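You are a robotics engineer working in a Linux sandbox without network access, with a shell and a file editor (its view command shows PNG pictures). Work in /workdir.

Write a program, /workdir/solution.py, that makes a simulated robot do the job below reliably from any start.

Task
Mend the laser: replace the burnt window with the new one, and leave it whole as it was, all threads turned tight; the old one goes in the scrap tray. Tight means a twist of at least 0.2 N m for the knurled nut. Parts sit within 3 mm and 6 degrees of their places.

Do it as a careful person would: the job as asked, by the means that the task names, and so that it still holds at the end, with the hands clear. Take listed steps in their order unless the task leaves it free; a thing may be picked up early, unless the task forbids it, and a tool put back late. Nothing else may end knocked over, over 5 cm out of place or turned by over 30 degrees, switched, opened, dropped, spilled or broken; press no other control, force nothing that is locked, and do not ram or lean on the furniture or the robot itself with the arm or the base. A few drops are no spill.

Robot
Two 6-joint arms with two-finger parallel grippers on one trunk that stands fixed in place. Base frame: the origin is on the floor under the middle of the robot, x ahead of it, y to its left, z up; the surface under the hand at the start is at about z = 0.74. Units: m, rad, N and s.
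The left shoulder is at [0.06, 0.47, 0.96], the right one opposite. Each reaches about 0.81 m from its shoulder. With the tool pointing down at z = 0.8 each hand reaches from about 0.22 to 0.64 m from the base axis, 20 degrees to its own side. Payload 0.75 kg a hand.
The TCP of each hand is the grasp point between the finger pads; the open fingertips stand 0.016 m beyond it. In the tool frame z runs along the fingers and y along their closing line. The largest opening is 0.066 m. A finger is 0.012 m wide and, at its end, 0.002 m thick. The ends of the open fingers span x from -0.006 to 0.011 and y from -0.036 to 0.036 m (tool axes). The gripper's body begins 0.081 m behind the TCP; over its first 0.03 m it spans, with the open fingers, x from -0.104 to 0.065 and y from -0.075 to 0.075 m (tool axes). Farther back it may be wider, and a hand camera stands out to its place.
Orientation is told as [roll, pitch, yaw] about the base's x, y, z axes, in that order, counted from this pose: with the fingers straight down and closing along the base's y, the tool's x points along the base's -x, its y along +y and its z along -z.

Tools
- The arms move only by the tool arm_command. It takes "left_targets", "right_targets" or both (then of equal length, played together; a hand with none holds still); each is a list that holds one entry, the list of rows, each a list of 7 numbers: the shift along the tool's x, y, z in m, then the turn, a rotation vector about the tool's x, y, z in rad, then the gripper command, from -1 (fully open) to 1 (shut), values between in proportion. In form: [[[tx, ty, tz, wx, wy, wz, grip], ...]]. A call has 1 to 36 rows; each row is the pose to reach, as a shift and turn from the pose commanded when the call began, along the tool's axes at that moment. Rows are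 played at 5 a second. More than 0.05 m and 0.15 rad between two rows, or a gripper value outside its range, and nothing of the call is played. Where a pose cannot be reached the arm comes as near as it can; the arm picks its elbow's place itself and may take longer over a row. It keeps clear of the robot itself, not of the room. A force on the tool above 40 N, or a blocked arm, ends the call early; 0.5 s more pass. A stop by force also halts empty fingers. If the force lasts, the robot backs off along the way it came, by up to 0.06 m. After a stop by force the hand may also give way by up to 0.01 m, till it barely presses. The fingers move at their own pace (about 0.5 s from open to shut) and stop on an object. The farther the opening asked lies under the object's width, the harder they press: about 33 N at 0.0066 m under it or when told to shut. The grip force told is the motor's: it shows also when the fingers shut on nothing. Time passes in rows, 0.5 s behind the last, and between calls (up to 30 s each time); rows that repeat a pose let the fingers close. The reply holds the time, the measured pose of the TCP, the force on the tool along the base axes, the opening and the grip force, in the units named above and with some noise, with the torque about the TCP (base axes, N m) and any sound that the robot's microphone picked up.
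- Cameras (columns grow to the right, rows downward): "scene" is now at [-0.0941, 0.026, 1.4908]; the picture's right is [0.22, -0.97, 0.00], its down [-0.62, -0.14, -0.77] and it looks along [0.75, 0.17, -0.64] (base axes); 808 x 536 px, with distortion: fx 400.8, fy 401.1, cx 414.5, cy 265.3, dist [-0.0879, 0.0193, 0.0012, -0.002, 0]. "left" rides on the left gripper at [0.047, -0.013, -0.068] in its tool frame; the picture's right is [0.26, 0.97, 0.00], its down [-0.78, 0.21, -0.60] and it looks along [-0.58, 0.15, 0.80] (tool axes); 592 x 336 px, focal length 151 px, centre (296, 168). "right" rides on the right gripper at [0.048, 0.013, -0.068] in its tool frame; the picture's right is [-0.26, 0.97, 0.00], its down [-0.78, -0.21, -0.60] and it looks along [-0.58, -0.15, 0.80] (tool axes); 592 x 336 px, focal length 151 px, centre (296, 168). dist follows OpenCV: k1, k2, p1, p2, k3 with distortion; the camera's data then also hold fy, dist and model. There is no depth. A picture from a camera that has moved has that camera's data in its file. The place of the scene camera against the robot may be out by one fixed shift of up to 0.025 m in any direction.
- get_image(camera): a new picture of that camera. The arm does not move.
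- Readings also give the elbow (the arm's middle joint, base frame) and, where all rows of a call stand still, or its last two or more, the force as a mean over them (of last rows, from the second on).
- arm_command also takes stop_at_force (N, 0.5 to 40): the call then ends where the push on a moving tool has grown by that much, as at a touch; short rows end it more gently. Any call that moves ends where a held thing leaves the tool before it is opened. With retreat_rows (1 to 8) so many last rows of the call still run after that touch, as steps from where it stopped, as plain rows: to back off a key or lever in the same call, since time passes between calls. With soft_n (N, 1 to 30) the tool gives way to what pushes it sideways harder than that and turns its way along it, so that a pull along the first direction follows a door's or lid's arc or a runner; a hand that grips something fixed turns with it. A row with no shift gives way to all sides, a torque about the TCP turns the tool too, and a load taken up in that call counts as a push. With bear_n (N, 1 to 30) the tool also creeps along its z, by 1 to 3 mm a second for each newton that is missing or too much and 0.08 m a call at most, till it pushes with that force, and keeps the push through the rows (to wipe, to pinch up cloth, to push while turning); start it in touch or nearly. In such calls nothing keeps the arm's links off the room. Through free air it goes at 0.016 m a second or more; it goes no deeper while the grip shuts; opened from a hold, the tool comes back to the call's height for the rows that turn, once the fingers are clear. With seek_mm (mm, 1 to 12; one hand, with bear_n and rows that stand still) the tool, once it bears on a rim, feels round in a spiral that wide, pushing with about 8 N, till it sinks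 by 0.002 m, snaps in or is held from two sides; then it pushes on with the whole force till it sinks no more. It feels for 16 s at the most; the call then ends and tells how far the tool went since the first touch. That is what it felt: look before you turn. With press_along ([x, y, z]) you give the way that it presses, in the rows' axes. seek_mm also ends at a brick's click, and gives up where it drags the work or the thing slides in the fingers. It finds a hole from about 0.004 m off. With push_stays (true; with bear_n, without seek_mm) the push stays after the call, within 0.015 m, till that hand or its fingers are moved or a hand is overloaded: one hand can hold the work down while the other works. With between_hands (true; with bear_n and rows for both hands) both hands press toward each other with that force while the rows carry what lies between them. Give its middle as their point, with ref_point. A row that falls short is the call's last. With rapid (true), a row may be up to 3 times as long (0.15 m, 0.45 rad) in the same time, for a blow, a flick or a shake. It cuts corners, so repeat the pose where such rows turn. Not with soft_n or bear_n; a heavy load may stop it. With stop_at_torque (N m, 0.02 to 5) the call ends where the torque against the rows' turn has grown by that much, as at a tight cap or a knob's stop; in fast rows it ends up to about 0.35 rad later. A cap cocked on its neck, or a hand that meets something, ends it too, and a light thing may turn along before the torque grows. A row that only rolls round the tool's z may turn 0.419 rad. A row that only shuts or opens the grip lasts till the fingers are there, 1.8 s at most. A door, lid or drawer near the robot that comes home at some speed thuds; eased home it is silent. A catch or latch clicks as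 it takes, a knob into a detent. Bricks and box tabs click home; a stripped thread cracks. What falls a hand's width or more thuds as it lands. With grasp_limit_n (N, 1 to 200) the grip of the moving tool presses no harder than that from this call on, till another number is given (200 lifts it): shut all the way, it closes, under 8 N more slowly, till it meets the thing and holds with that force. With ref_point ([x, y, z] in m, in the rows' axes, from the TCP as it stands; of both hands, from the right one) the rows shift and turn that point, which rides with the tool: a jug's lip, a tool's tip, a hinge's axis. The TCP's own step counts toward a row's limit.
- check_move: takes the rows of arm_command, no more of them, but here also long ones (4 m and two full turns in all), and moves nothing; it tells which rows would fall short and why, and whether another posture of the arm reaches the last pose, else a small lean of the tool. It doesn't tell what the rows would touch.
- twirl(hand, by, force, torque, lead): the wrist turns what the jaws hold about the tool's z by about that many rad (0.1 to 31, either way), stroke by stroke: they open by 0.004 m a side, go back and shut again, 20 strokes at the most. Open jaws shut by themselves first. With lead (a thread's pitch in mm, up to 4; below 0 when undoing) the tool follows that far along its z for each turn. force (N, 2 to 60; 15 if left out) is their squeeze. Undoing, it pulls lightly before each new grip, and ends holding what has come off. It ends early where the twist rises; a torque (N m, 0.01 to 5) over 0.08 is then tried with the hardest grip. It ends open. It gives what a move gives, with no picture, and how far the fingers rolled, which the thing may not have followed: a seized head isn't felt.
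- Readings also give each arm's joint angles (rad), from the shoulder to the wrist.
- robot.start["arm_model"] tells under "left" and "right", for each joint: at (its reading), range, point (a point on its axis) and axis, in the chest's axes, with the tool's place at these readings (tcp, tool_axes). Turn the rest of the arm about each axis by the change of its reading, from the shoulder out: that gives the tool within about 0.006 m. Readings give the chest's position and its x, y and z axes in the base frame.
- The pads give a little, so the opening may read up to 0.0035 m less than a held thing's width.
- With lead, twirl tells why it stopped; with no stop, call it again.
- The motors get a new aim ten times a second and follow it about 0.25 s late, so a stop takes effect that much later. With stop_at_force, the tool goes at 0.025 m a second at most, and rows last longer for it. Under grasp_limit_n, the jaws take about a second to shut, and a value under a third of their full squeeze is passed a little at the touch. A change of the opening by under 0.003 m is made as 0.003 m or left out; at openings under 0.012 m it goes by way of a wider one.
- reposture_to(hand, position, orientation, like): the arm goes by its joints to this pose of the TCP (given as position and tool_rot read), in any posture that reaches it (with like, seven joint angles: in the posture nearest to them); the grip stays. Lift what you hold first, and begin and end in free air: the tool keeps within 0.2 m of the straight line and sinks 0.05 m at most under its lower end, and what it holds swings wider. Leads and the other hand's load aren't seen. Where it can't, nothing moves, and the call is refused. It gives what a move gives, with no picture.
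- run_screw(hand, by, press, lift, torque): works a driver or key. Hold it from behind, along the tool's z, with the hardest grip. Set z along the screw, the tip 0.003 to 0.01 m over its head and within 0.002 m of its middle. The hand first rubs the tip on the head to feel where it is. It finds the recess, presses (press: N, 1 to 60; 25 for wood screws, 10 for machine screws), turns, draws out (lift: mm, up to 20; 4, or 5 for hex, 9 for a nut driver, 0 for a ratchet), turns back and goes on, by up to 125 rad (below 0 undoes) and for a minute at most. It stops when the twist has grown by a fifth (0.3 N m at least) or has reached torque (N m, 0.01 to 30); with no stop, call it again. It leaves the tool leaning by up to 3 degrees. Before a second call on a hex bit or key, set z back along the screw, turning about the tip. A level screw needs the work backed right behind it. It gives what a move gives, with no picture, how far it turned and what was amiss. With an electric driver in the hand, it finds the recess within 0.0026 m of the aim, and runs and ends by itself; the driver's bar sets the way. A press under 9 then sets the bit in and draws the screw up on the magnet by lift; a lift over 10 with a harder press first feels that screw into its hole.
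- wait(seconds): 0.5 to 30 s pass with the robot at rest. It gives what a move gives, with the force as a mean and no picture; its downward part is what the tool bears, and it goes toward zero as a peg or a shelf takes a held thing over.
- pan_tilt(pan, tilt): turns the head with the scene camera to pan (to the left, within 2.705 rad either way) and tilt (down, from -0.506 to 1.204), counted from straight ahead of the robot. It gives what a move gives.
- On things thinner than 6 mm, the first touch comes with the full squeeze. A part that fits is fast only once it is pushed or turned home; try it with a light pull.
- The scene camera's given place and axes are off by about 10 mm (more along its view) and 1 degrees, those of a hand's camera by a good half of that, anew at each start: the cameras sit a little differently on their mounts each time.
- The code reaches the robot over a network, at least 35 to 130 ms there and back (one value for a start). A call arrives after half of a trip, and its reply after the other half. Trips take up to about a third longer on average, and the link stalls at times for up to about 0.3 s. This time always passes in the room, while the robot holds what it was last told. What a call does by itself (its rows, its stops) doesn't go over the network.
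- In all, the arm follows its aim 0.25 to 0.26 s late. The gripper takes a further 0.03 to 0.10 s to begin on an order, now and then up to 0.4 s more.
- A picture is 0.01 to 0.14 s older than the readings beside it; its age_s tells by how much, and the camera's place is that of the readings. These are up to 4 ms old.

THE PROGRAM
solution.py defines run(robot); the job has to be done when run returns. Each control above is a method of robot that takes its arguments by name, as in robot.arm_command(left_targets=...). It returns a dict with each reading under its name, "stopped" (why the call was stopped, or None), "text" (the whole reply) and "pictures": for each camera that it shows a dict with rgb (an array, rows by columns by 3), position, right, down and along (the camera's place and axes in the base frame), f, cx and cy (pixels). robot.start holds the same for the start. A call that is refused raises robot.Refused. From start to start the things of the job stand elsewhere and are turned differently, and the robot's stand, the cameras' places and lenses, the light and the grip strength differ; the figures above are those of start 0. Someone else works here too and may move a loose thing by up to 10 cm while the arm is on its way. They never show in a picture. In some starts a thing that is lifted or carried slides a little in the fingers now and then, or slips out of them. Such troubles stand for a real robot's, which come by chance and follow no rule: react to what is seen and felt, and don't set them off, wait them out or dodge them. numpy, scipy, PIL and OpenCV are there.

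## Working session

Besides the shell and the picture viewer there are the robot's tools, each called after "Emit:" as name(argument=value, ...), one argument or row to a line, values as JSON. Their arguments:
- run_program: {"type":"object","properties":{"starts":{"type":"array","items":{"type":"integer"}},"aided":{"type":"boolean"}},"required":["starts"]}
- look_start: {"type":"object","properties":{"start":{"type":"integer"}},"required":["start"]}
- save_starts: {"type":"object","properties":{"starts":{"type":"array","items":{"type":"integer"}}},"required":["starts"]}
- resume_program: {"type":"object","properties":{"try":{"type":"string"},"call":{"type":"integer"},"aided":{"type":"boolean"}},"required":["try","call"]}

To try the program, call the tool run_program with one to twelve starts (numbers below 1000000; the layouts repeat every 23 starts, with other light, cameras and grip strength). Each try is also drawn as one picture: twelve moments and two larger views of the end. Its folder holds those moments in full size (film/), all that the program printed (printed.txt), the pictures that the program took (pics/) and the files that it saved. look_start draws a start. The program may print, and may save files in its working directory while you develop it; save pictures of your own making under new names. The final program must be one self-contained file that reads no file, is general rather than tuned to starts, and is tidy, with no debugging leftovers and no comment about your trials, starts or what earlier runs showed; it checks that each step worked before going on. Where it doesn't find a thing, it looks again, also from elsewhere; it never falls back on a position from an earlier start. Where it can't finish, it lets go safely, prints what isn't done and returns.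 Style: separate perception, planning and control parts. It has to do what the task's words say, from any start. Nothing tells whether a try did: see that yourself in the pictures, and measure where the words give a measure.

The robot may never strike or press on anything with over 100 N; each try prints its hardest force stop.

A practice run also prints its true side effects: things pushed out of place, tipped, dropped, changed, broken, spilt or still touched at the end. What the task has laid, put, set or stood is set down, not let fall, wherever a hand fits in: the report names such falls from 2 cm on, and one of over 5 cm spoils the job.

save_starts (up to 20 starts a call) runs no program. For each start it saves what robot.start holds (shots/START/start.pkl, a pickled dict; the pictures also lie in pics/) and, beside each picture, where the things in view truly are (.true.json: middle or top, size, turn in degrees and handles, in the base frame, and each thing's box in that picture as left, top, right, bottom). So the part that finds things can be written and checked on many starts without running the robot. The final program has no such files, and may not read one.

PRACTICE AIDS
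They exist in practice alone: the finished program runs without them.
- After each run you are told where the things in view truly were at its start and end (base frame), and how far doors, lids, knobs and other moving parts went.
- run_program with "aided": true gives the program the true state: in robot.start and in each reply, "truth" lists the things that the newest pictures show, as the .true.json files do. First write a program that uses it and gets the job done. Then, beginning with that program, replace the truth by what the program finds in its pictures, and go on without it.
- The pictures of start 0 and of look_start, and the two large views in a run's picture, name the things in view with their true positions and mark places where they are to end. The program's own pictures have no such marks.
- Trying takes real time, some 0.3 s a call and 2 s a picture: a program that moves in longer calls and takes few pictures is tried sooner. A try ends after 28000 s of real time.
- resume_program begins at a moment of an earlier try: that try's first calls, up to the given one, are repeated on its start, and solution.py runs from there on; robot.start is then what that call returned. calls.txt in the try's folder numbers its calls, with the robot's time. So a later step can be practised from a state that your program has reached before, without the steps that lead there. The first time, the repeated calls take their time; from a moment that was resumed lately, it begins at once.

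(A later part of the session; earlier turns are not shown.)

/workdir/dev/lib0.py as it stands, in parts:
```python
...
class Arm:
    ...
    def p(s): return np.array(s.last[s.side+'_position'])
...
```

View /workdir/pics/b.png

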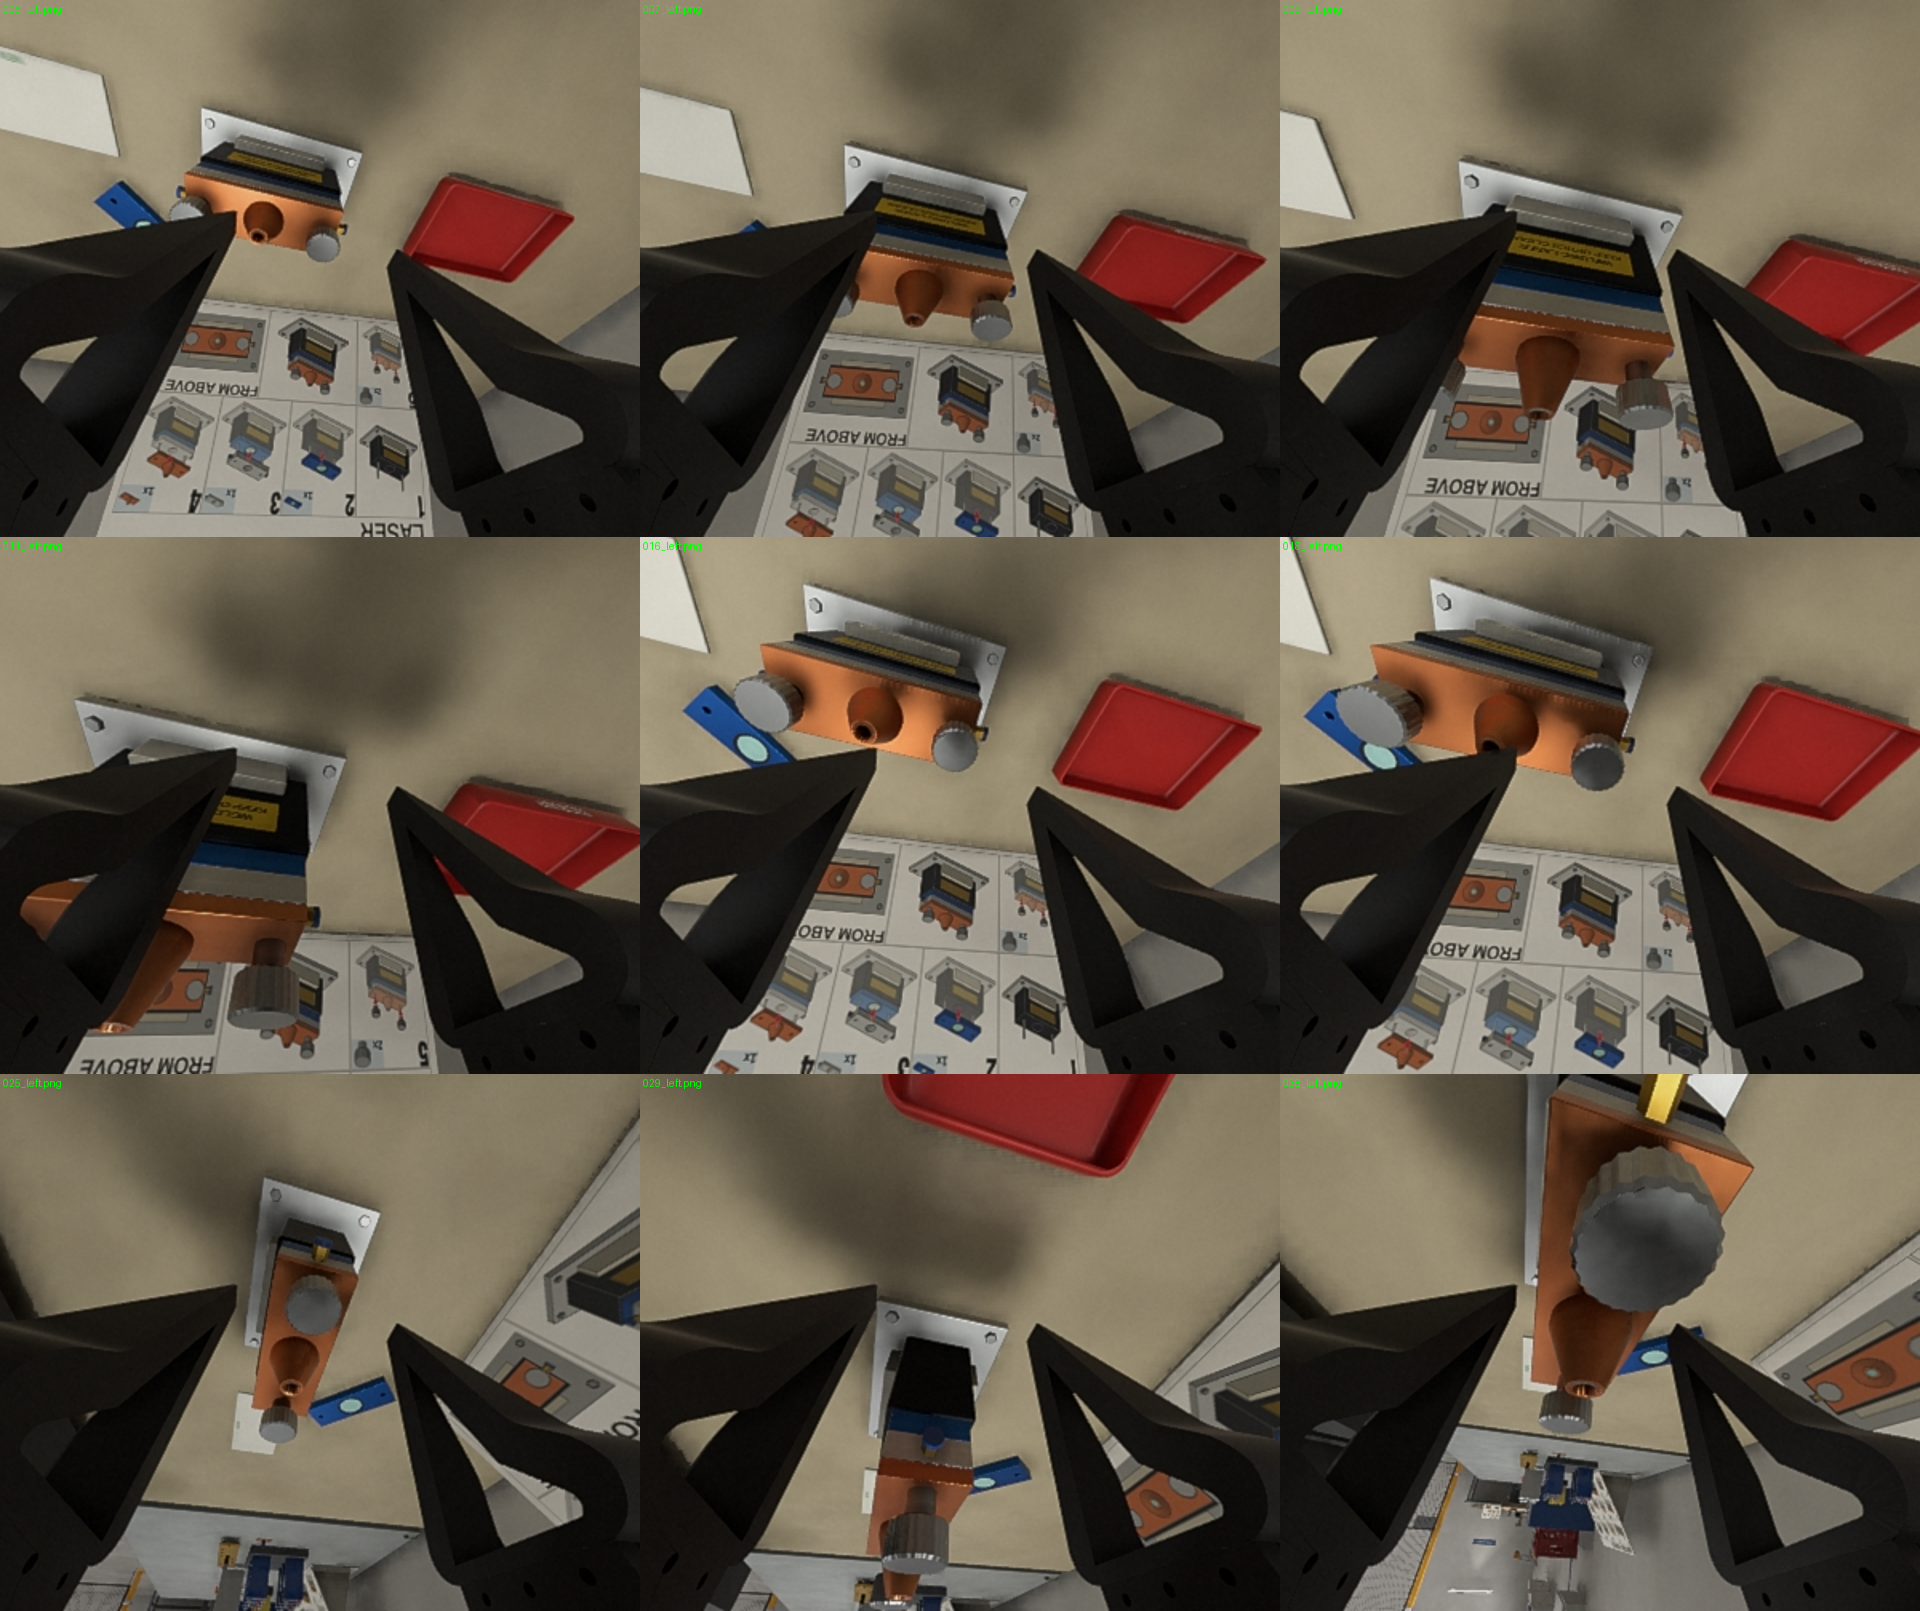

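```bash
cd /workdir; cat > dev/zoom.py <<'EOF'
import sys, cv2, numpy as np
def zoom(f, x0,y0,x1,y1, s, grid=10, gamma=0.7):
    im=cv2.imread(f) if isinstance(f,str) else f
    im=(255*(im/255.)**gamma).astype(np.uint8)
    c=cv2.resize(im[y0:y1,x0:x1],None,fx=s,fy=s,interpolation=cv2.INTER_CUBIC)
    if grid:
      for x in range((x0+grid-1)//grid*grid,x1,grid):
        X=int((x-x0+.5)*s); cv2.line(c,(X,0),(X,8),(0,255,0),1); 
        if x%(2*grid)==0: cv2.putText(c,str(x),(X-12,20),0,0.4,(0,255,0),1)
        for y in range((y0+grid-1)//grid*grid,y1,grid): cv2.circle(c,(X,int((y-y0+.5)*s)),1,(0,255,0),-1)
      for y in range((y0+grid-1)//grid*grid,y1,grid):
        Y=int((y-y0+.5)*s); cv2.putText(c,str(y),(0,Y+4),0,0.4,(0,255,0),1)
    return c
if __name__=='__main__':
    a=sys.argv
    cv2.imwrite(a[1],zoom(a[2],*map(int,a[3:8])))
EOF
python3 - <<'EOF'
import sys; sys.path.insert(0,'dev')
from zoom import *
a=zoom('runs/005_start0/pics/016_left.png',150,20,330,160,6)
b=zoom('runs/005_start0/pics/029_left.png',215,130,335,336,5)
H=max(a.shape[0],b.shape[0])
pad=lambda i:np.pad(i,((0,H-i.shape[0]),(0,0),(0,0)))
cv2.imwrite('pics/a.png',np.hstack([pad(a),pad(b)]))
EOF
```

```text
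(no output)
```

View /workdir/pics/a.png

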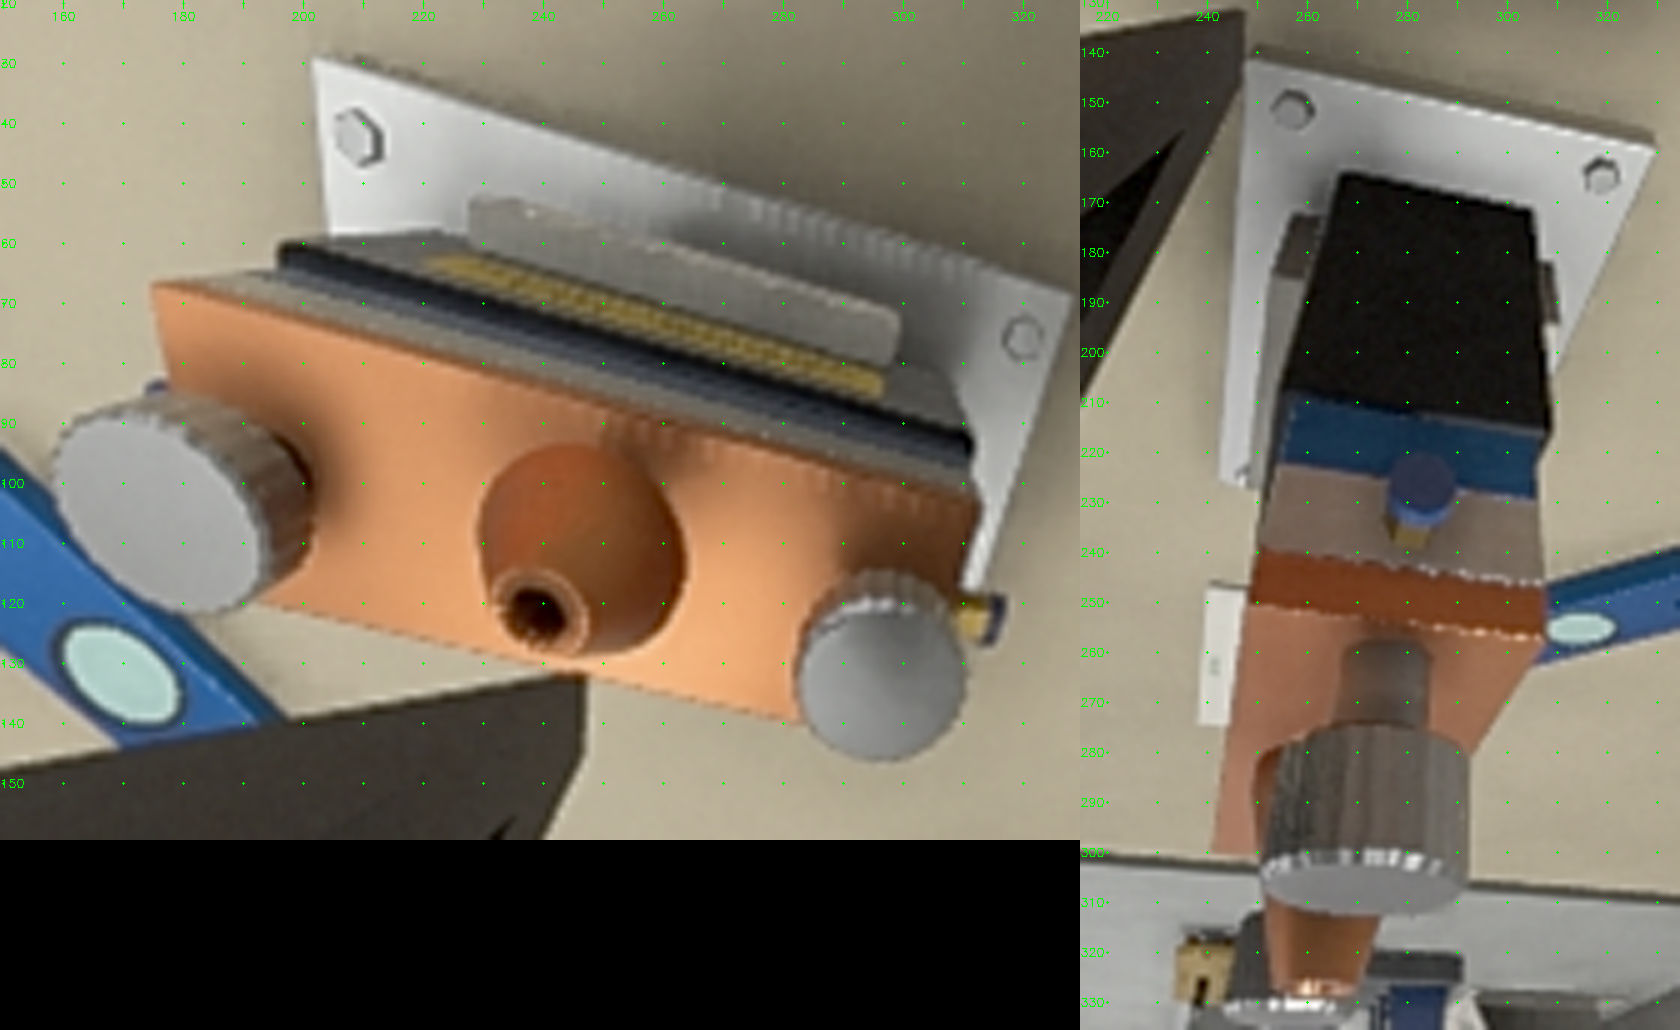

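```bash
cd /workdir; cat > dev/pnp0.py <<'EOF'
import pickle,numpy as np,cv2
from scipy.optimize import least_squares
from scipy.spatial.transform import Rotation as Rot
np.set_printoptions(precision=4,suppress=True)
log=pickle.load(open('runs/005_start0/log.pkl','rb'))
O=np.array([0.443,0.01,0.74])
def cam(p): return np.array([p['right'],p['down'],p['along']]).T, p['position']-O
def proj(R,t,X):
    c=(X-t)@R; return c[:,:2]/c[:,2:]*150.8+[295.5,167.5]
def pnp(i,X,U):
    R,t=cam(log[i]['pic']); X=np.array(X);U=np.array(U)
    f=lambda x:np.r_[(proj(Rot.from_rotvec(x[:3]).as_matrix()@R,t+x[3:],X)-U).ravel(),x[:3]*2,x[3:]*20]
    s=least_squares(f,np.zeros(6)); print(i,np.degrees(s.x[:3]),s.x[3:]*1000,s.fun.round(1))
    return Rot.from_rotvec(s.x[:3]).as_matrix()@R,t+s.x[3:]
A=pnp(5,[(-.022,-.06,.115),(-.022,.06,.115),(0,-.048,.141),(0,.048,.141),(0,0,.143)],[(175,66.5),(313,104),(176,104.5),(296.5,133),(239,121.5)])
B=pnp(11,[(-.022,.06,.115),(.022,.06,.115),(-.022,.06,.107),(.022,.06,.107),(-.022,.06,.08),(-.022,-.06,.115),(0,.048,.141),(-.022,.06,.093),(.022,.06,.093)],[(248.5,250),(307,257),(250.5,238.7),(306.5,246.5),(256.5,209.5),(241,300),(271.5,306.8),(253.5,222),(305.5,229.3)])
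def hit(C,u,ax,v):
    R,t=C; d=R@np.r_[(np.array(u)-[295.5,167.5])/150.8,1]; return t+d*(v-t[ax])/d[ax]
for z in (0.006,0.008):
  print(z,[hit(A,u,2,z) for u in [(201.5,29),(328.5,69)]],[hit(B,u,2,z) for u in [(248,141),(330,160),(242,227),(266.5,164),(305,172)]])
  print(' bolts',[hit(A,u,2,z+.004) for u in [(208.5,42.5),(320,75.5)]],[hit(B,u,2,z+.004) for u in [(257,152),(319,165)]])
print('body top',[hit(A,u,2,.08) for u in [(195.5,59.5),(312,92)]],hit(B,(308.7,216),2,.08))
print('label',[hit(A,u,0,-.025) for u in [(220,63.5),(227,62),(296,86),(297,82)]])
print('rib',[hit(B,u,1,.045) for u in [(253,185),(257.5,172.5),(261,185)]],[hit(A,u,0,-.033) for u in [(227.5,53),(235,52),(299,72)]])
print('cone',[hit(A,u,2,.115) for u in [(245,93.5),(263.5,112)]],[hit(A,u,2,.143) for u in [(231,120),(247.5,123)]])
print('nut',[hit(B,u,1,.048) for u in [(267,265),(284.5,267),(253,283),(292.5,286)]],hit(B,(273,274),1,.061))
EOF
python3 dev/pnp0.py
```

```text
5 [ 1.2722  2.5407 -0.3005] [ 3.3622 -2.4178  5.4227] [-0.2 -0.   0.3  0.2  0.   0.4 -0.4  0.2  0.2 -0.8  0.   0.1 -0.   0.1
 -0.   0.1]
11 [ 0.5039 -0.6775 -0.7318] [-0.6457  7.3231  4.1685] [-1.2  0.3  0.6 -0.2 -0.5  0.4  0.3 -0.5  0.7  0.1 -0.3 -0.  -0.1 -0.7
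  0.5  0.5  0.2  0.3  0.  -0.  -0.  -0.   0.1  0.1]
0.006 [array([-0.0543, -0.0862,  0.006 ]), array([-0.0548,  0.0867,  0.006 ])] [array([-0.0496,  0.0847,  0.006 ]), array([0.0532, 0.0829, 0.006 ]), array([-0.0489, -0.0928,  0.006 ]), array([-0.0243,  0.0575,  0.006 ]), array([0.0277, 0.0568, 0.006 ])]
 bolts [array([-0.0427, -0.0769,  0.01  ]), array([-0.0441,  0.0767,  0.01  ])] [array([-0.0374,  0.075 ,  0.01  ]), array([0.0407, 0.0747, 0.01  ])]
0.008 [array([-0.0543, -0.0853,  0.008 ]), array([-0.0547,  0.0863,  0.008 ])] [array([-0.0492,  0.0858,  0.008 ]), array([0.0523, 0.084 , 0.008 ]), array([-0.0485, -0.0895,  0.008 ]), array([-0.0242,  0.0589,  0.008 ]), array([0.0271, 0.0583, 0.008 ])]
 bolts [array([-0.0428, -0.076 ,  0.012 ]), array([-0.0441,  0.0764,  0.012 ])] [array([-0.0372,  0.0762,  0.012 ]), array([0.04 , 0.076, 0.012])]
body top [array([-0.0273, -0.0605,  0.08  ]), array([-0.028 ,  0.0611,  0.08  ])] [0.0252 0.0619 0.08  ]
label [array([-0.025 , -0.0556,  0.0301]), array([-0.025 , -0.0627, -0.0171]), array([-0.025 ,  0.0446,  0.0371]), array([-0.025 ,  0.0482, -0.0248])]
rib [array([-0.0342,  0.045 ,  0.0352]), array([-0.0336,  0.045 ,  0.0111]), array([-0.0252,  0.045 ,  0.0329])] [array([-0.033 , -0.0905, -0.1034]), array([-0.033 , -0.1336, -0.2986]), array([-0.033 ,  0.0605, -0.2551])]
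cone [array([-0.0156, -0.0032,  0.115 ]), array([-0.0034,  0.0152,  0.115 ])] [array([ 0.001 , -0.0064,  0.143 ]), array([0.0003, 0.0067, 0.143 ])]
nut [array([-0.0061,  0.048 ,  0.1183]), array([0.0072, 0.048 , 0.1186]), array([-0.0138,  0.048 ,  0.1299]), array([0.0135, 0.048 , 0.1299])] [-0.0025  0.061   0.1282]
```

```bash
cd /workdir; cat > dev/trk.py <<'EOF'
import numpy as np, cv2
from scipy.spatial.transform import Rotation as Rot
def rv(w): return Rot.from_rotvec(w).as_matrix()
def pose(R=np.eye(3), p=(0,0,0)):
    T=np.eye(4); T[:3,:3]=R; T[:3,3]=p; return T
def inv(T): return pose(T[:3,:3].T, -T[:3,:3].T@T[:3,3])
def app(T,P): return np.asarray(P)@T[:3,:3].T+T[:3,3]
def campose(pic):
    A=np.array([pic['right'],pic['down'],pic['along']]).T
    U,_,V=np.linalg.svd(A); return pose(U@V,pic['position'])
def seg(a,b,n):
    a,b=np.array(a,float),np.array(b,float); t=(np.arange(n)+.5)/n
    return a+t[:,None]*(b-a), np.tile((b-a)/np.linalg.norm(b-a),(n,1))
def ring(c,r,n):
    a=(np.arange(n)+.5)*2*np.pi/n
    return np.array(c)+r*np.c_[np.cos(a),np.sin(a),0*a], np.c_[-np.sin(a),np.cos(a),0*a]
class Box:
    def __init__(s,lo,hi,n=(14,30,10)): s.lo,s.hi,s.n=np.array(lo,float),np.array(hi,float),n
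    def edges(s,eye):
        out=[]
        for k in range(3):
            i,j=(k+1)%3,(k+2)%3
            for a in (s.lo,s.hi):
                for b in (s.lo,s.hi):
                    p,q=np.zeros(3),np.zeros(3); p[i]=q[i]=a[i]; p[j]=q[j]=b[j]; p[k],q[k]=s.lo[k],s.hi[k]
                    out.append(seg(p,q,s.n[k]))
        return out
    def hides(s,eye,P,e=3e-4):
        d=P-eye; d=np.where(abs(d)<1e-9,1e-9,d)
        a,b=(s.lo+e-eye)/d,(s.hi-e-eye)/d
        t0,t1=np.minimum(a,b).max(1),np.maximum(a,b).min(1)
        return (t0<t1)&(t0<1)&(t1>0)
class Cone:
    def __init__(s,x,y,z0,z1,r0,r1,n=(28,6)): s.c,s.z0,s.z1,s.r0,s.r1,s.n=np.array([x,y]),z0,z1,r0,r1,n
    def edges(s,eye):
        out=[ring((*s.c,s.z0),s.r0,s.n[0]),ring((*s.c,s.z1),s.r1,s.n[0])]
        v=eye[:2]-s.c; k=(s.r1-s.r0)/(s.z1-s.z0); c=(s.r0+k*(eye[2]-s.z0))/np.linalg.norm(v)
        for sg in (-1,1):
            a=np.arctan2(v[1],v[0])+sg*np.arccos(np.clip(c,-1,1)); u=np.array([np.cos(a),np.sin(a)])
            P,T=seg((*(s.c+s.r0*u),s.z0),(*(s.c+s.r1*u),s.z1),s.n[1])
            if abs(c)>=1: P[:]=(*s.c,(s.z0+s.z1)/2)
            out.append((P,T))
        return out
    def hides(s,eye,P,e=3e-4):
        d=P-eye; dz=np.where(abs(d[:,2])<1e-9,1e-9,d[:,2])
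        a,b=(s.z0+e-eye[2])/dz,(s.z1-e-eye[2])/dz
        t0,t1=np.clip(np.minimum(a,b),0,1),np.clip(np.maximum(a,b),0,1)
        k=(s.r1-s.r0)/(s.z1-s.z0); ra=s.r0-e+k*(eye[2]-s.z0); rb=k*dz; v=eye[:2]-s.c
        A=(d[:,:2]**2).sum(1)-rb**2; B=d[:,:2]@v-ra*rb; C=v@v-ra**2
        tm=np.clip(-B/np.where(A>1e-12,A,1e-12),t0,t1)
        g=lambda t:A*t*t+2*B*t+C
        return (t1>t0)&(np.minimum(np.minimum(g(t0),g(t1)),g(tm))<0)
class Lines:
    def __init__(s,*parts): s.parts=list(parts)
    def edges(s,eye): return s.parts
    def hides(s,eye,P): return np.zeros(len(P),bool)
def samples(shape,eye):
    E=[e for s in shape for e in s.edges(eye)]
    return np.vstack([e[0] for e in E]),np.vstack([e[1] for e in E])
def hidden(shape,eye,P):
    h=np.zeros(len(P),bool)
    for s in shape: h|=s.hides(eye,P)
    return h
F=150.8; CC=np.array([295.5,167.5])
def proj(Pc): return Pc[:,:2]/np.maximum(Pc[:,2:],1e-4)*F+CC
def normals(Pc,Tc):
    t=proj(Pc+1e-5*Tc)-proj(Pc); t/=np.linalg.norm(t,axis=1)[:,None]+1e-15
    return np.c_[-t[:,1],t[:,0]]
def prep(rgb): return cv2.GaussianBlur(np.sqrt(rgb.astype(np.float32)/255+0.01),(0,0),0.6)
def profile(img,u,n,S):
    s=np.arange(-S-.5,S+.51,.5); t=np.c_[-n[:,1],n[:,0]]; acc=0
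    for k in (-1,0,1):
        m=(u[:,None]+s[None,:,None]*n[:,None]+k*t[:,None]).astype(np.float32)
        acc=acc+cv2.remap(img,m[...,0],m[...,1],cv2.INTER_LINEAR,borderMode=cv2.BORDER_REPLICATE)
    return s[1:-1],(acc[:,2:]-acc[:,:-2])/3
def cands(img,u,n,S,thr=0.015):
    s,g=profile(img,u,n,S); g=np.linalg.norm(g,axis=2)
    a,b,c=g[:,:-2],g[:,1:-1],g[:,2:]
    pk=(b>a)&(b>=c)&(b>thr)
    off=s[1:-1]+0.25*(a-c)/np.minimum(a-2*b+c,-1e-9)
    return np.where(pk,off,1e3),np.where(pk,b,0)
def draw(rgb,us,scale=3,crop=None,gamma=0.75):
    im=(255*(rgb[...,::-1]/255.)**gamma).astype(np.uint8)
    im=cv2.resize(im,None,fx=scale,fy=scale,interpolation=cv2.INTER_CUBIC)
    for u,col in us:
        for p in u:
            if np.all(abs(p)<5000): cv2.circle(im,tuple(int(v) for v in np.round((p+.5)*scale-.5)),1,col,-1)
    if crop: im=im[crop[1]*scale:crop[3]*scale,crop[0]*scale:crop[2]*scale]
    return im
EOF
cat > dev/geo1.py <<'EOF'
import sys; sys.path.insert(0,'dev')
from trk import *
import pickle
np.set_printoptions(precision=2,suppress=True,linewidth=200)
log=[l for l in pickle.load(open('runs/005_start0/log.pkl','rb')) if l['cam']=='left']
G0=dict(bx=.052,by=.086,bz=.008,dx=.026,dy=.061,rx=.034,ry=.044,rz=.034,lx=.0263,ly=.043,l0=.045,l1=.068,c0=.015,c1=.0065,nr=.0065,nz=.127,hr=.013,ox=.04,oy=.075,orad=.0045,oz=.012,wz=.093,az=.107,pz=.115,nt=.141)
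def laser(g):
    g=type('G',(),g)
    S=[Box((-g.bx,-g.by,0),(g.bx,g.by,g.bz),(24,40,1)),Box((-g.dx,-g.dy,g.bz),(g.dx,g.dy,.08),(12,26,14)),Box((-g.rx,-g.ry,g.bz),(g.rx,g.ry,g.rz),(20,16,4)),
       Box((-.022,-.06,.08),(.022,.06,g.wz),(12,26,3)),Box((-.022,-.06,g.wz),(.022,.06,g.az),(12,26,3)),Box((-.022,-.06,g.az),(.022,.06,.115),(12,26,2)),Cone(0,0,.115,.143,g.c0,g.c1)]
    for y in (-.048,.048): S+=[Cone(0,y,.115,g.nz,g.nr,g.nr,(12,4)),Cone(0,y,g.nz,g.nt,g.hr,g.hr)]
    for x in (-1,1):
        for y in (-1,1): S.append(Cone(x*g.ox,y*g.oy,g.bz,g.oz,g.orad,g.orad,(8,1)))
    c=[(-g.lx,-g.ly,g.l0),(-g.lx,g.ly,g.l0),(-g.lx,g.ly,g.l1),(-g.lx,-g.ly,g.l1)]
    S.append(Lines(*[seg(c[i],c[(i+1)%4],(20,5)[i%2]) for i in range(4)]))
    return S
O=pose(p=(0.443,0.01,0.74))
fm=np.ones((336,592),np.uint8)
cv2.fillPoly(fm,[np.array([(250,129),(250,148),(135,336),(0,336),(0,165),(100,150)]),np.array([(346,152),(338,166),(370,336),(592,336),(592,260),(470,205)])],0)
def vis(S,T):
    eye=inv(T)[:3,3]; P,Tn=samples(S,eye); Pc=app(T,P); u=proj(Pc)
    ok=~hidden(S,eye,P)&(Pc[:,2]>.01)&(u[:,0]>3)&(u[:,0]<588)&(u[:,1]>3)&(u[:,1]<332)
    ui=np.clip(np.round(u).astype(int),0,[591,335]); ok&=fm[ui[:,1],ui[:,0]]>0
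    return ok,P,Tn
def fit(img,S,T,sched=(5,4,3,2,1.5,1,1,.8)):
    for sg in sched:
        ok,P,Tn=vis(S,T); Pc=app(T,P[ok]); n=normals(Pc,Tn[ok]@T[:3,:3].T); u=proj(Pc)
        off,st=cands(img,u,n,np.ceil(2.5*sg+1))
        x,y,z=Pc.T; g=F/z[:,None]*np.c_[n[:,0],n[:,1],-(n[:,0]*x+n[:,1]*y)/z]; J=np.c_[np.cross(Pc,g),g]
        d=np.zeros(6)
        for it in range(4):
            r=off-(J@d)[:,None]; w=np.minimum(st/.06,1)*np.exp(-.5*(r/sg)**2); W=w.sum(1); m=(w*r).sum(1)/(W+1e-9); W=W/(W+.2)
            d+=np.linalg.solve(J.T@(J*W[:,None])+np.diag([100]*3+[1e4]*3),J.T@(W*m))
        T=pose(rv(d[:3]),d[3:])@T
    return T,w.max(1).mean(),ok,u+n*(m+J@d)[:,None],n,W
if __name__=='__main__':
    S=laser(G0); Ts=[]; ims=[]
    for l in log:
        img=prep(l['pic']['rgb']); C=campose(l['pic']); T0=inv(C)@O; best=None
        for a in (-.03,0,.03):
            for b in (-.03,0,.03):
                r=fit(img,S,pose(rv([a,b,0]))@T0,(3,2,1.5,1,1,.8))
                if best is None or r[1]>best[1]: best=r
        T=best[0]; Ts.append(T); Ct=O@inv(T)
        print(round(best[1],2),best[2].sum(),np.degrees(Rot.from_matrix(Ct[:3,:3]@C[:3,:3].T).as_rotvec()),(Ct-C)[:3,3]*1000,l['read']['left_joint angles'])
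        ok,P,_=vis(S,T); ims.append(draw(l['pic']['rgb'],[(proj(app(T,P[ok])),(0,255,0))],3,(150,10,380,330)))
    pickle.dump(Ts,open('dev/Ts.pkl','wb'))
    cv2.imwrite('pics/a.png',np.vstack([np.hstack([ims[i] for i in r]) for r in ((1,2,3),(6,9,11))]))
EOF
time python3 dev/geo1.py
```

```text
0.74 632 [ 1.24  1.18 -0.37] [ 1.13 -2.76  5.42] [0.901, 0.754, 0.0, 0.733, 0.002, 1.649, 0.899]
0.69 579 [ 0.75  0.03 -0.69] [-2.94 -0.57  3.37] [0.949, 0.78, 0.0, 0.874, 0.002, 1.475, 0.942]
0.63 562 [ 0.85  0.63 -0.57] [-2.45 -1.21  3.89] [0.951, 0.815, 0.0, 0.977, 0.002, 1.335, 0.944]
0.62 443 [ 1.13  0.82 -0.45] [-3.09 -2.13  4.78] [0.908, 0.728, 0.0, 1.218, 0.002, 1.227, 0.904]
0.7 481 [ 1.09 -0.59 -0.38] [-5.69 -2.42  4.02] [0.908, 0.649, 0.0, 1.098, 0.002, 1.431, 0.904]
0.67 668 [ 1.12  0.81 -0.48] [-0.78 -2.1   4.11] [0.827, 0.826, 0.0, 0.7, 0.002, 1.609, 0.824]
0.64 642 [ 1.09  0.85 -0.51] [-0.85 -1.89  3.84] [0.826, 0.827, 0.0, 0.77, 0.002, 1.536, 0.824]
0.66 670 [ 1.08  0.57 -0.48] [-1.7   1.82  6.03] [0.822, 0.834, 0.0, 0.691, 0.005, 1.614, 0.037]
0.69 610 [ 1.13 -0.06 -0.48] [-0.2   4.4   6.18] [0.822, 0.843, 0.0, 0.665, 0.002, 1.635, -0.744]
0.72 607 [ 1.18  0.4  -0.49] [0.65 4.43 5.45] [0.822, 0.846, 0.0, 0.752, 0.002, 1.55, -0.744]
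0.72 595 [ 0.69  0.06 -0.7 ] [0.31 6.52 4.96] [0.759, 0.693, 0.0, 1.094, 0.002, 1.388, -0.81]
0.69 512 [ 1.16  0.56 -1.16] [1.45 5.93 5.38] [0.73, 0.691, 0.0, 1.286, 0.002, 1.175, -0.843]
0.73 619 [ 0.66  0.07 -0.69] [0.52 6.6  5.59] [0.73, 0.623, 0.0, 1.143, 0.002, 1.412, -0.843]
0.61 414 [ 0.5  -1.36 -0.7 ] [-2.3   5.77  0.92] [0.806, 0.794, 0.0, 0.784, 0.209, 1.351, -0.792]
0.66 397 [ 0.83  0.8  -0.59] [1.77 5.42 1.87] [0.806, 0.796, 0.0, 0.867, 0.218, 1.255, -0.808]
0.49 354 [ 2.09  0.95 -0.78] [1.2  1.92 1.64] [0.806, 0.827, 0.0, 0.953, 0.227, 1.143, -0.836]
0.63 473 [ 0.46 -0.37 -0.74] [-0.08  5.78  1.8 ] [0.806, 0.824, 0.0, 0.749, 0.213, 1.391, -0.784]
real	0m5.885s
user	0m5.791s
sys	0m0.233s
```

View /workdir/pics/a.png

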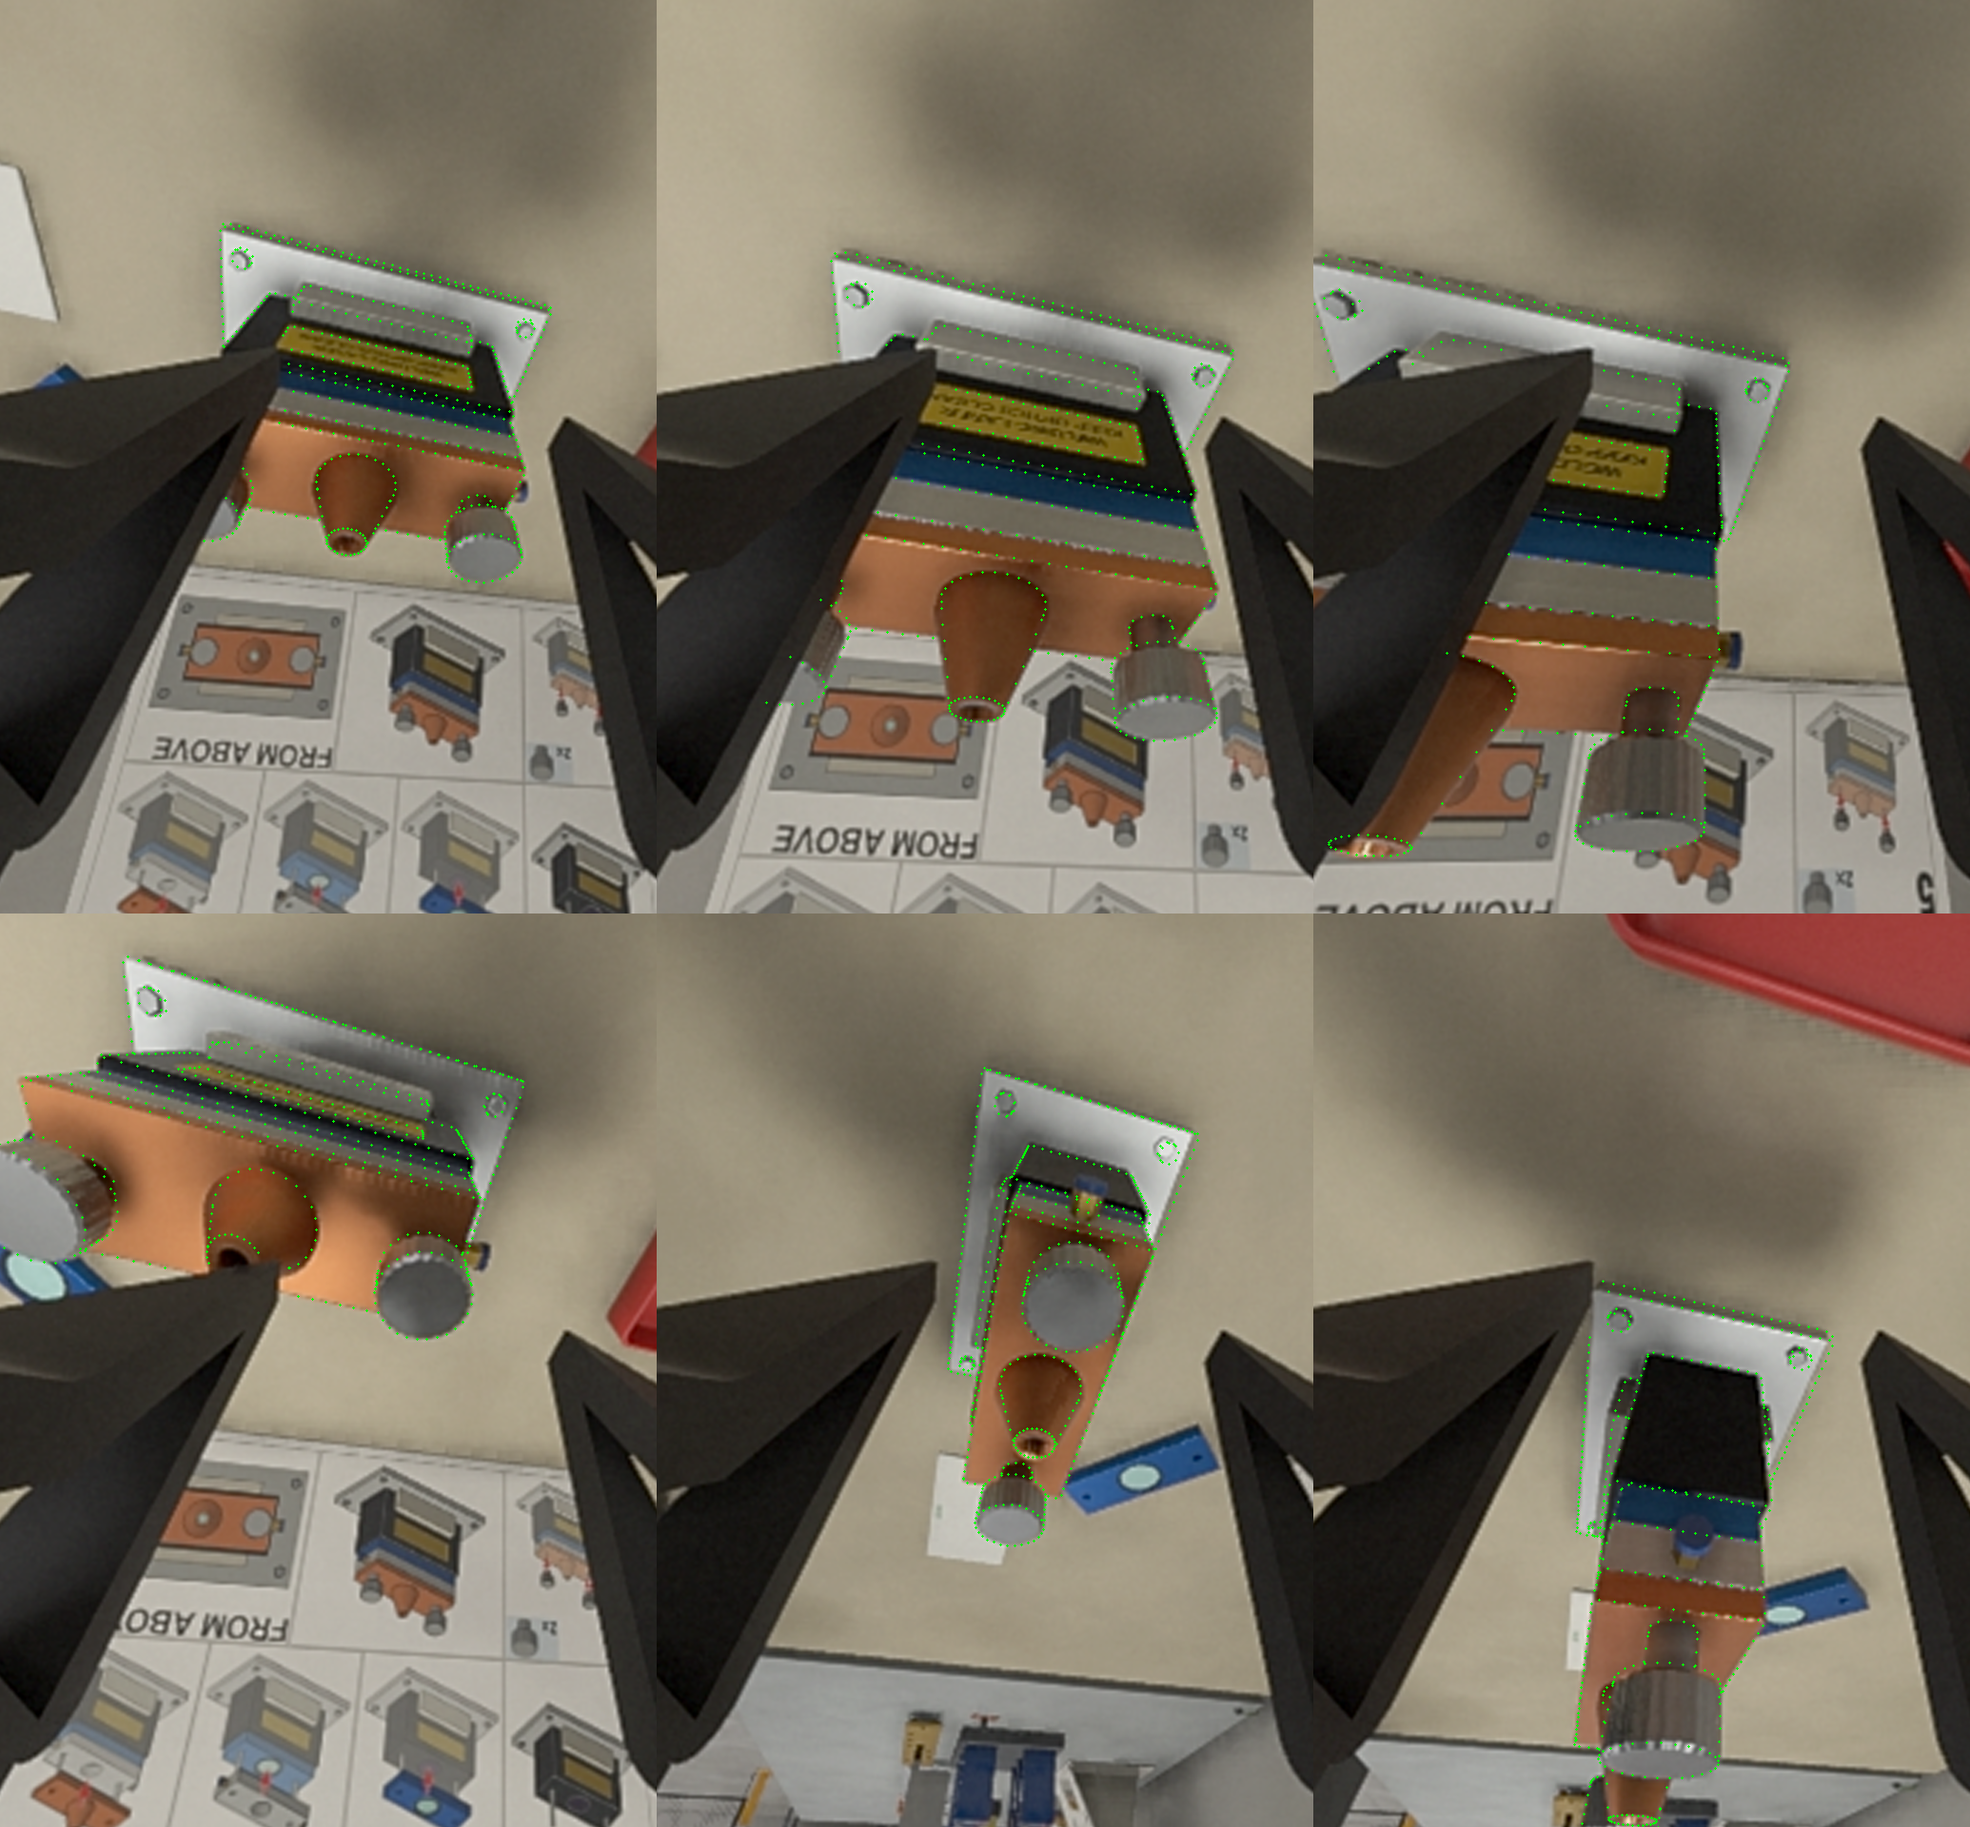

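```bash
cd /workdir; cat > dev/geo2.py <<'EOF'
from geo1 import *
import trk
Ts=pickle.load(open('dev/Ts.pkl','rb')); imgs=[prep(l['pic']['rgb']) for l in log]
g=dict(G0); keys=[k for k in g if k not in('pz',)]
for outer in range(10):
    S=laser(g); nk=len(keys)+1; H=np.eye(nk)*1e5; b=np.zeros(nk); sc=[]
    for i,img in enumerate(imgs):
        T,s,ok,tgt,n,W=fit(img,S,Ts[i],(1.5,1,.8) if outer<5 else (.8,.6)); Ts[i]=T; sc.append(s)
        eye=inv(T)[:3,3]; P=samples(S,eye)[0][ok]; Pc=app(T,P); u=proj(Pc); r=((tgt-u)*n).sum(1)
        x,y,z=Pc.T; gg=F/z[:,None]*np.c_[n[:,0],n[:,1],-(n[:,0]*x+n[:,1]*y)/z]; J=np.c_[np.cross(Pc,gg),gg]
        K=[]
        for k in keys:
            h=dict(g); h[k]+=1e-5; K.append(((proj(app(T,samples(laser(h),eye)[0][ok]))-u)*n).sum(1)/1e-5)
        K.append(((u-CC)*n).sum(1)/100)
        K=np.array(K).T; Q=K-J@np.linalg.solve(J.T@(J*W[:,None]),J.T@(K*W[:,None]))
        H+=Q.T@(Q*W[:,None]); b+=Q.T@(W*r)
    H[-1,-1]-=1e5-1e-3
    full=np.linalg.solve(H,b); d=np.linalg.solve(H[:-1,:-1],b[:-1])
    for k,v in zip(keys,d): g[k]+=v*1.3
    print(np.mean(sc).round(3),'df%',full[-1].round(3),{k:round(float(v)*1000,1) for k,v in g.items()} if outer%3==0 else '')
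pickle.dump((g,Ts),open('dev/g.pkl','wb'))
for l,T in zip(log,Ts):
    C=campose(l['pic']);Ct=O@inv(T)
    print(np.degrees(Rot.from_matrix(Ct[:3,:3]@C[:3,:3].T).as_rotvec()),(Ct-C)[:3,3]*1000,l['read']['left_joint angles'],l['pic']['age_s'])
EOF
cd /workdir; PYTHONPATH=dev python3 dev/geo2.py
```

```text
Traceback (most recent call last):
  File "/workdir/dev/geo2.py", line 1, in <module>
    from geo1 import *
  File "/workdir/dev/geo1.py", line 2, in <module>
    from trk import *
  File "/workdir/dev/trk.py", line 1, in <module>
    import numpy as np, cv2
ModuleNotFoundError: No module named 'cv2'
```

```bash
cd /workdir; echo $PYTHONPATH; python3 dev/geo2.py
```

```text
0.662 df% -0.24 {'bx': 50.1, 'by': 84.5, 'bz': 9.3, 'dx': 25.6, 'dy': 60.7, 'rx': 34.1, 'ry': 44.4, 'rz': 34.9, 'lx': 25.6, 'ly': 43.6, 'l0': 43.5, 'l1': 69.9, 'c0': 15.8, 'c1': 6.4, 'nr': 6.6, 'nz': 127.7, 'hr': 12.7, 'ox': 38.8, 'oy': 74.8, 'orad': 4.3, 'oz': 13.3, 'wz': 92.8, 'az': 107.7, 'pz': 115.0, 'nt': 140.7}
0.766 df% -0.3 
0.796 df% -0.173 
0.796 df% -0.143 {'bx': 49.0, 'by': 84.0, 'bz': 9.9, 'dx': 25.2, 'dy': 60.3, 'rx': 35.1, 'ry': 44.3, 'rz': 35.7, 'lx': 25.3, 'ly': 43.3, 'l0': 43.4, 'l1': 69.7, 'c0': 16.0, 'c1': 6.6, 'nr': 6.6, 'nz': 127.9, 'hr': 12.6, 'ox': 38.0, 'oy': 74.9, 'orad': 4.1, 'oz': 14.6, 'wz': 93.1, 'az': 107.8, 'pz': 115.0, 'nt': 140.5}
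0.796 df% -0.14 
0.732 df% -0.098 
0.738 df% -0.016 {'bx': 49.2, 'by': 84.2, 'bz': 9.6, 'dx': 25.4, 'dy': 60.3, 'rx': 35.2, 'ry': 44.4, 'rz': 35.6, 'lx': 25.4, 'ly': 43.4, 'l0': 43.3, 'l1': 69.7, 'c0': 16.0, 'c1': 6.7, 'nr': 6.7, 'nz': 128.1, 'hr': 12.7, 'ox': 38.1, 'oy': 75.0, 'orad': 4.2, 'oz': 14.8, 'wz': 93.1, 'az': 107.9, 'pz': 115.0, 'nt': 140.5}
0.74 df% 0.038 
0.741 df% 0.056 
0.741 df% 0.057 {'bx': 49.2, 'by': 84.2, 'bz': 9.5, 'dx': 25.4, 'dy': 60.3, 'rx': 35.3, 'ry': 44.4, 'rz': 35.6, 'lx': 25.5, 'ly': 43.4, 'l0': 43.4, 'l1': 69.8, 'c0': 16.0, 'c1': 6.7, 'nr': 6.7, 'nz': 128.1, 'hr': 12.7, 'ox': 38.2, 'oy': 75.0, 'orad': 4.2, 'oz': 14.8, 'wz': 93.1, 'az': 107.9, 'pz': 115.0, 'nt': 140.4}
[ 0.96  0.04 -0.49] [-1.96 -1.45  2.4 ] [0.901, 0.754, 0.0, 0.733, 0.002, 1.649, 0.899] 0.026
[ 0.84 -0.5  -0.76] [-3.61 -0.63  1.84] [0.949, 0.78, 0.0, 0.874, 0.002, 1.475, 0.942] 0.024
[ 0.89 -0.32 -0.63] [-2.98 -1.05  1.67] [0.951, 0.815, 0.0, 0.977, 0.002, 1.335, 0.944] 0.022
[ 0.83  0.09 -0.57] [-2.03 -1.32  2.69] [0.908, 0.728, 0.0, 1.218, 0.002, 1.227, 0.904] 0.043
[ 0.78 -0.49 -0.79] [-3.6  -0.72  2.04] [0.908, 0.649, 0.0, 1.098, 0.002, 1.431, 0.904] 0.021
[ 0.8  -0.33 -0.64] [-3.45 -1.05  1.93] [0.827, 0.826, 0.0, 0.7, 0.002, 1.609, 0.824] 0.033
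[ 0.85 -0.3  -0.62] [-3.13 -1.25  1.98] [0.826, 0.827, 0.0, 0.77, 0.002, 1.536, 0.824] 0.03
[ 0.61 -0.24 -0.54] [-2.65  2.47  2.31] [0.822, 0.834, 0.0, 0.691, 0.005, 1.614, 0.037] 0.024
[ 0.66 -0.13 -0.5 ] [-0.14  4.76  3.24] [0.822, 0.843, 0.0, 0.665, 0.002, 1.635, -0.744] 0.027
[ 0.67 -0.22 -0.4 ] [-0.6   4.88  3.26] [0.822, 0.846, 0.0, 0.752, 0.002, 1.55, -0.744] 0.038
[ 0.4  -0.2  -0.59] [-0.24  5.31  2.72] [0.759, 0.693, 0.0, 1.094, 0.002, 1.388, -0.81] 0.036
[ 0.89 -0.09 -0.79] [0.11 4.18 3.99] [0.73, 0.691, 0.0, 1.286, 0.002, 1.175, -0.843] 0.047
[ 0.34 -0.18 -0.58] [-0.22  5.14  2.7 ] [0.73, 0.623, 0.0, 1.143, 0.002, 1.412, -0.843] 0.027
[ 0.76 -0.4  -0.66] [-0.26  6.25  2.38] [0.806, 0.794, 0.0, 0.784, 0.209, 1.351, -0.792] 0.026
[ 0.64 -0.27 -0.63] [0.13 5.62 0.93] [0.806, 0.796, 0.0, 0.867, 0.218, 1.255, -0.808] 0.027
[ 1.08 -0.15 -0.65] [0.07 3.22 1.44] [0.806, 0.827, 0.0, 0.953, 0.227, 1.143, -0.836] 0.045
[ 0.3  -0.27 -0.71] [0.29 5.8  0.41] [0.806, 0.824, 0.0, 0.749, 0.213, 1.391, -0.784] 0.024
```

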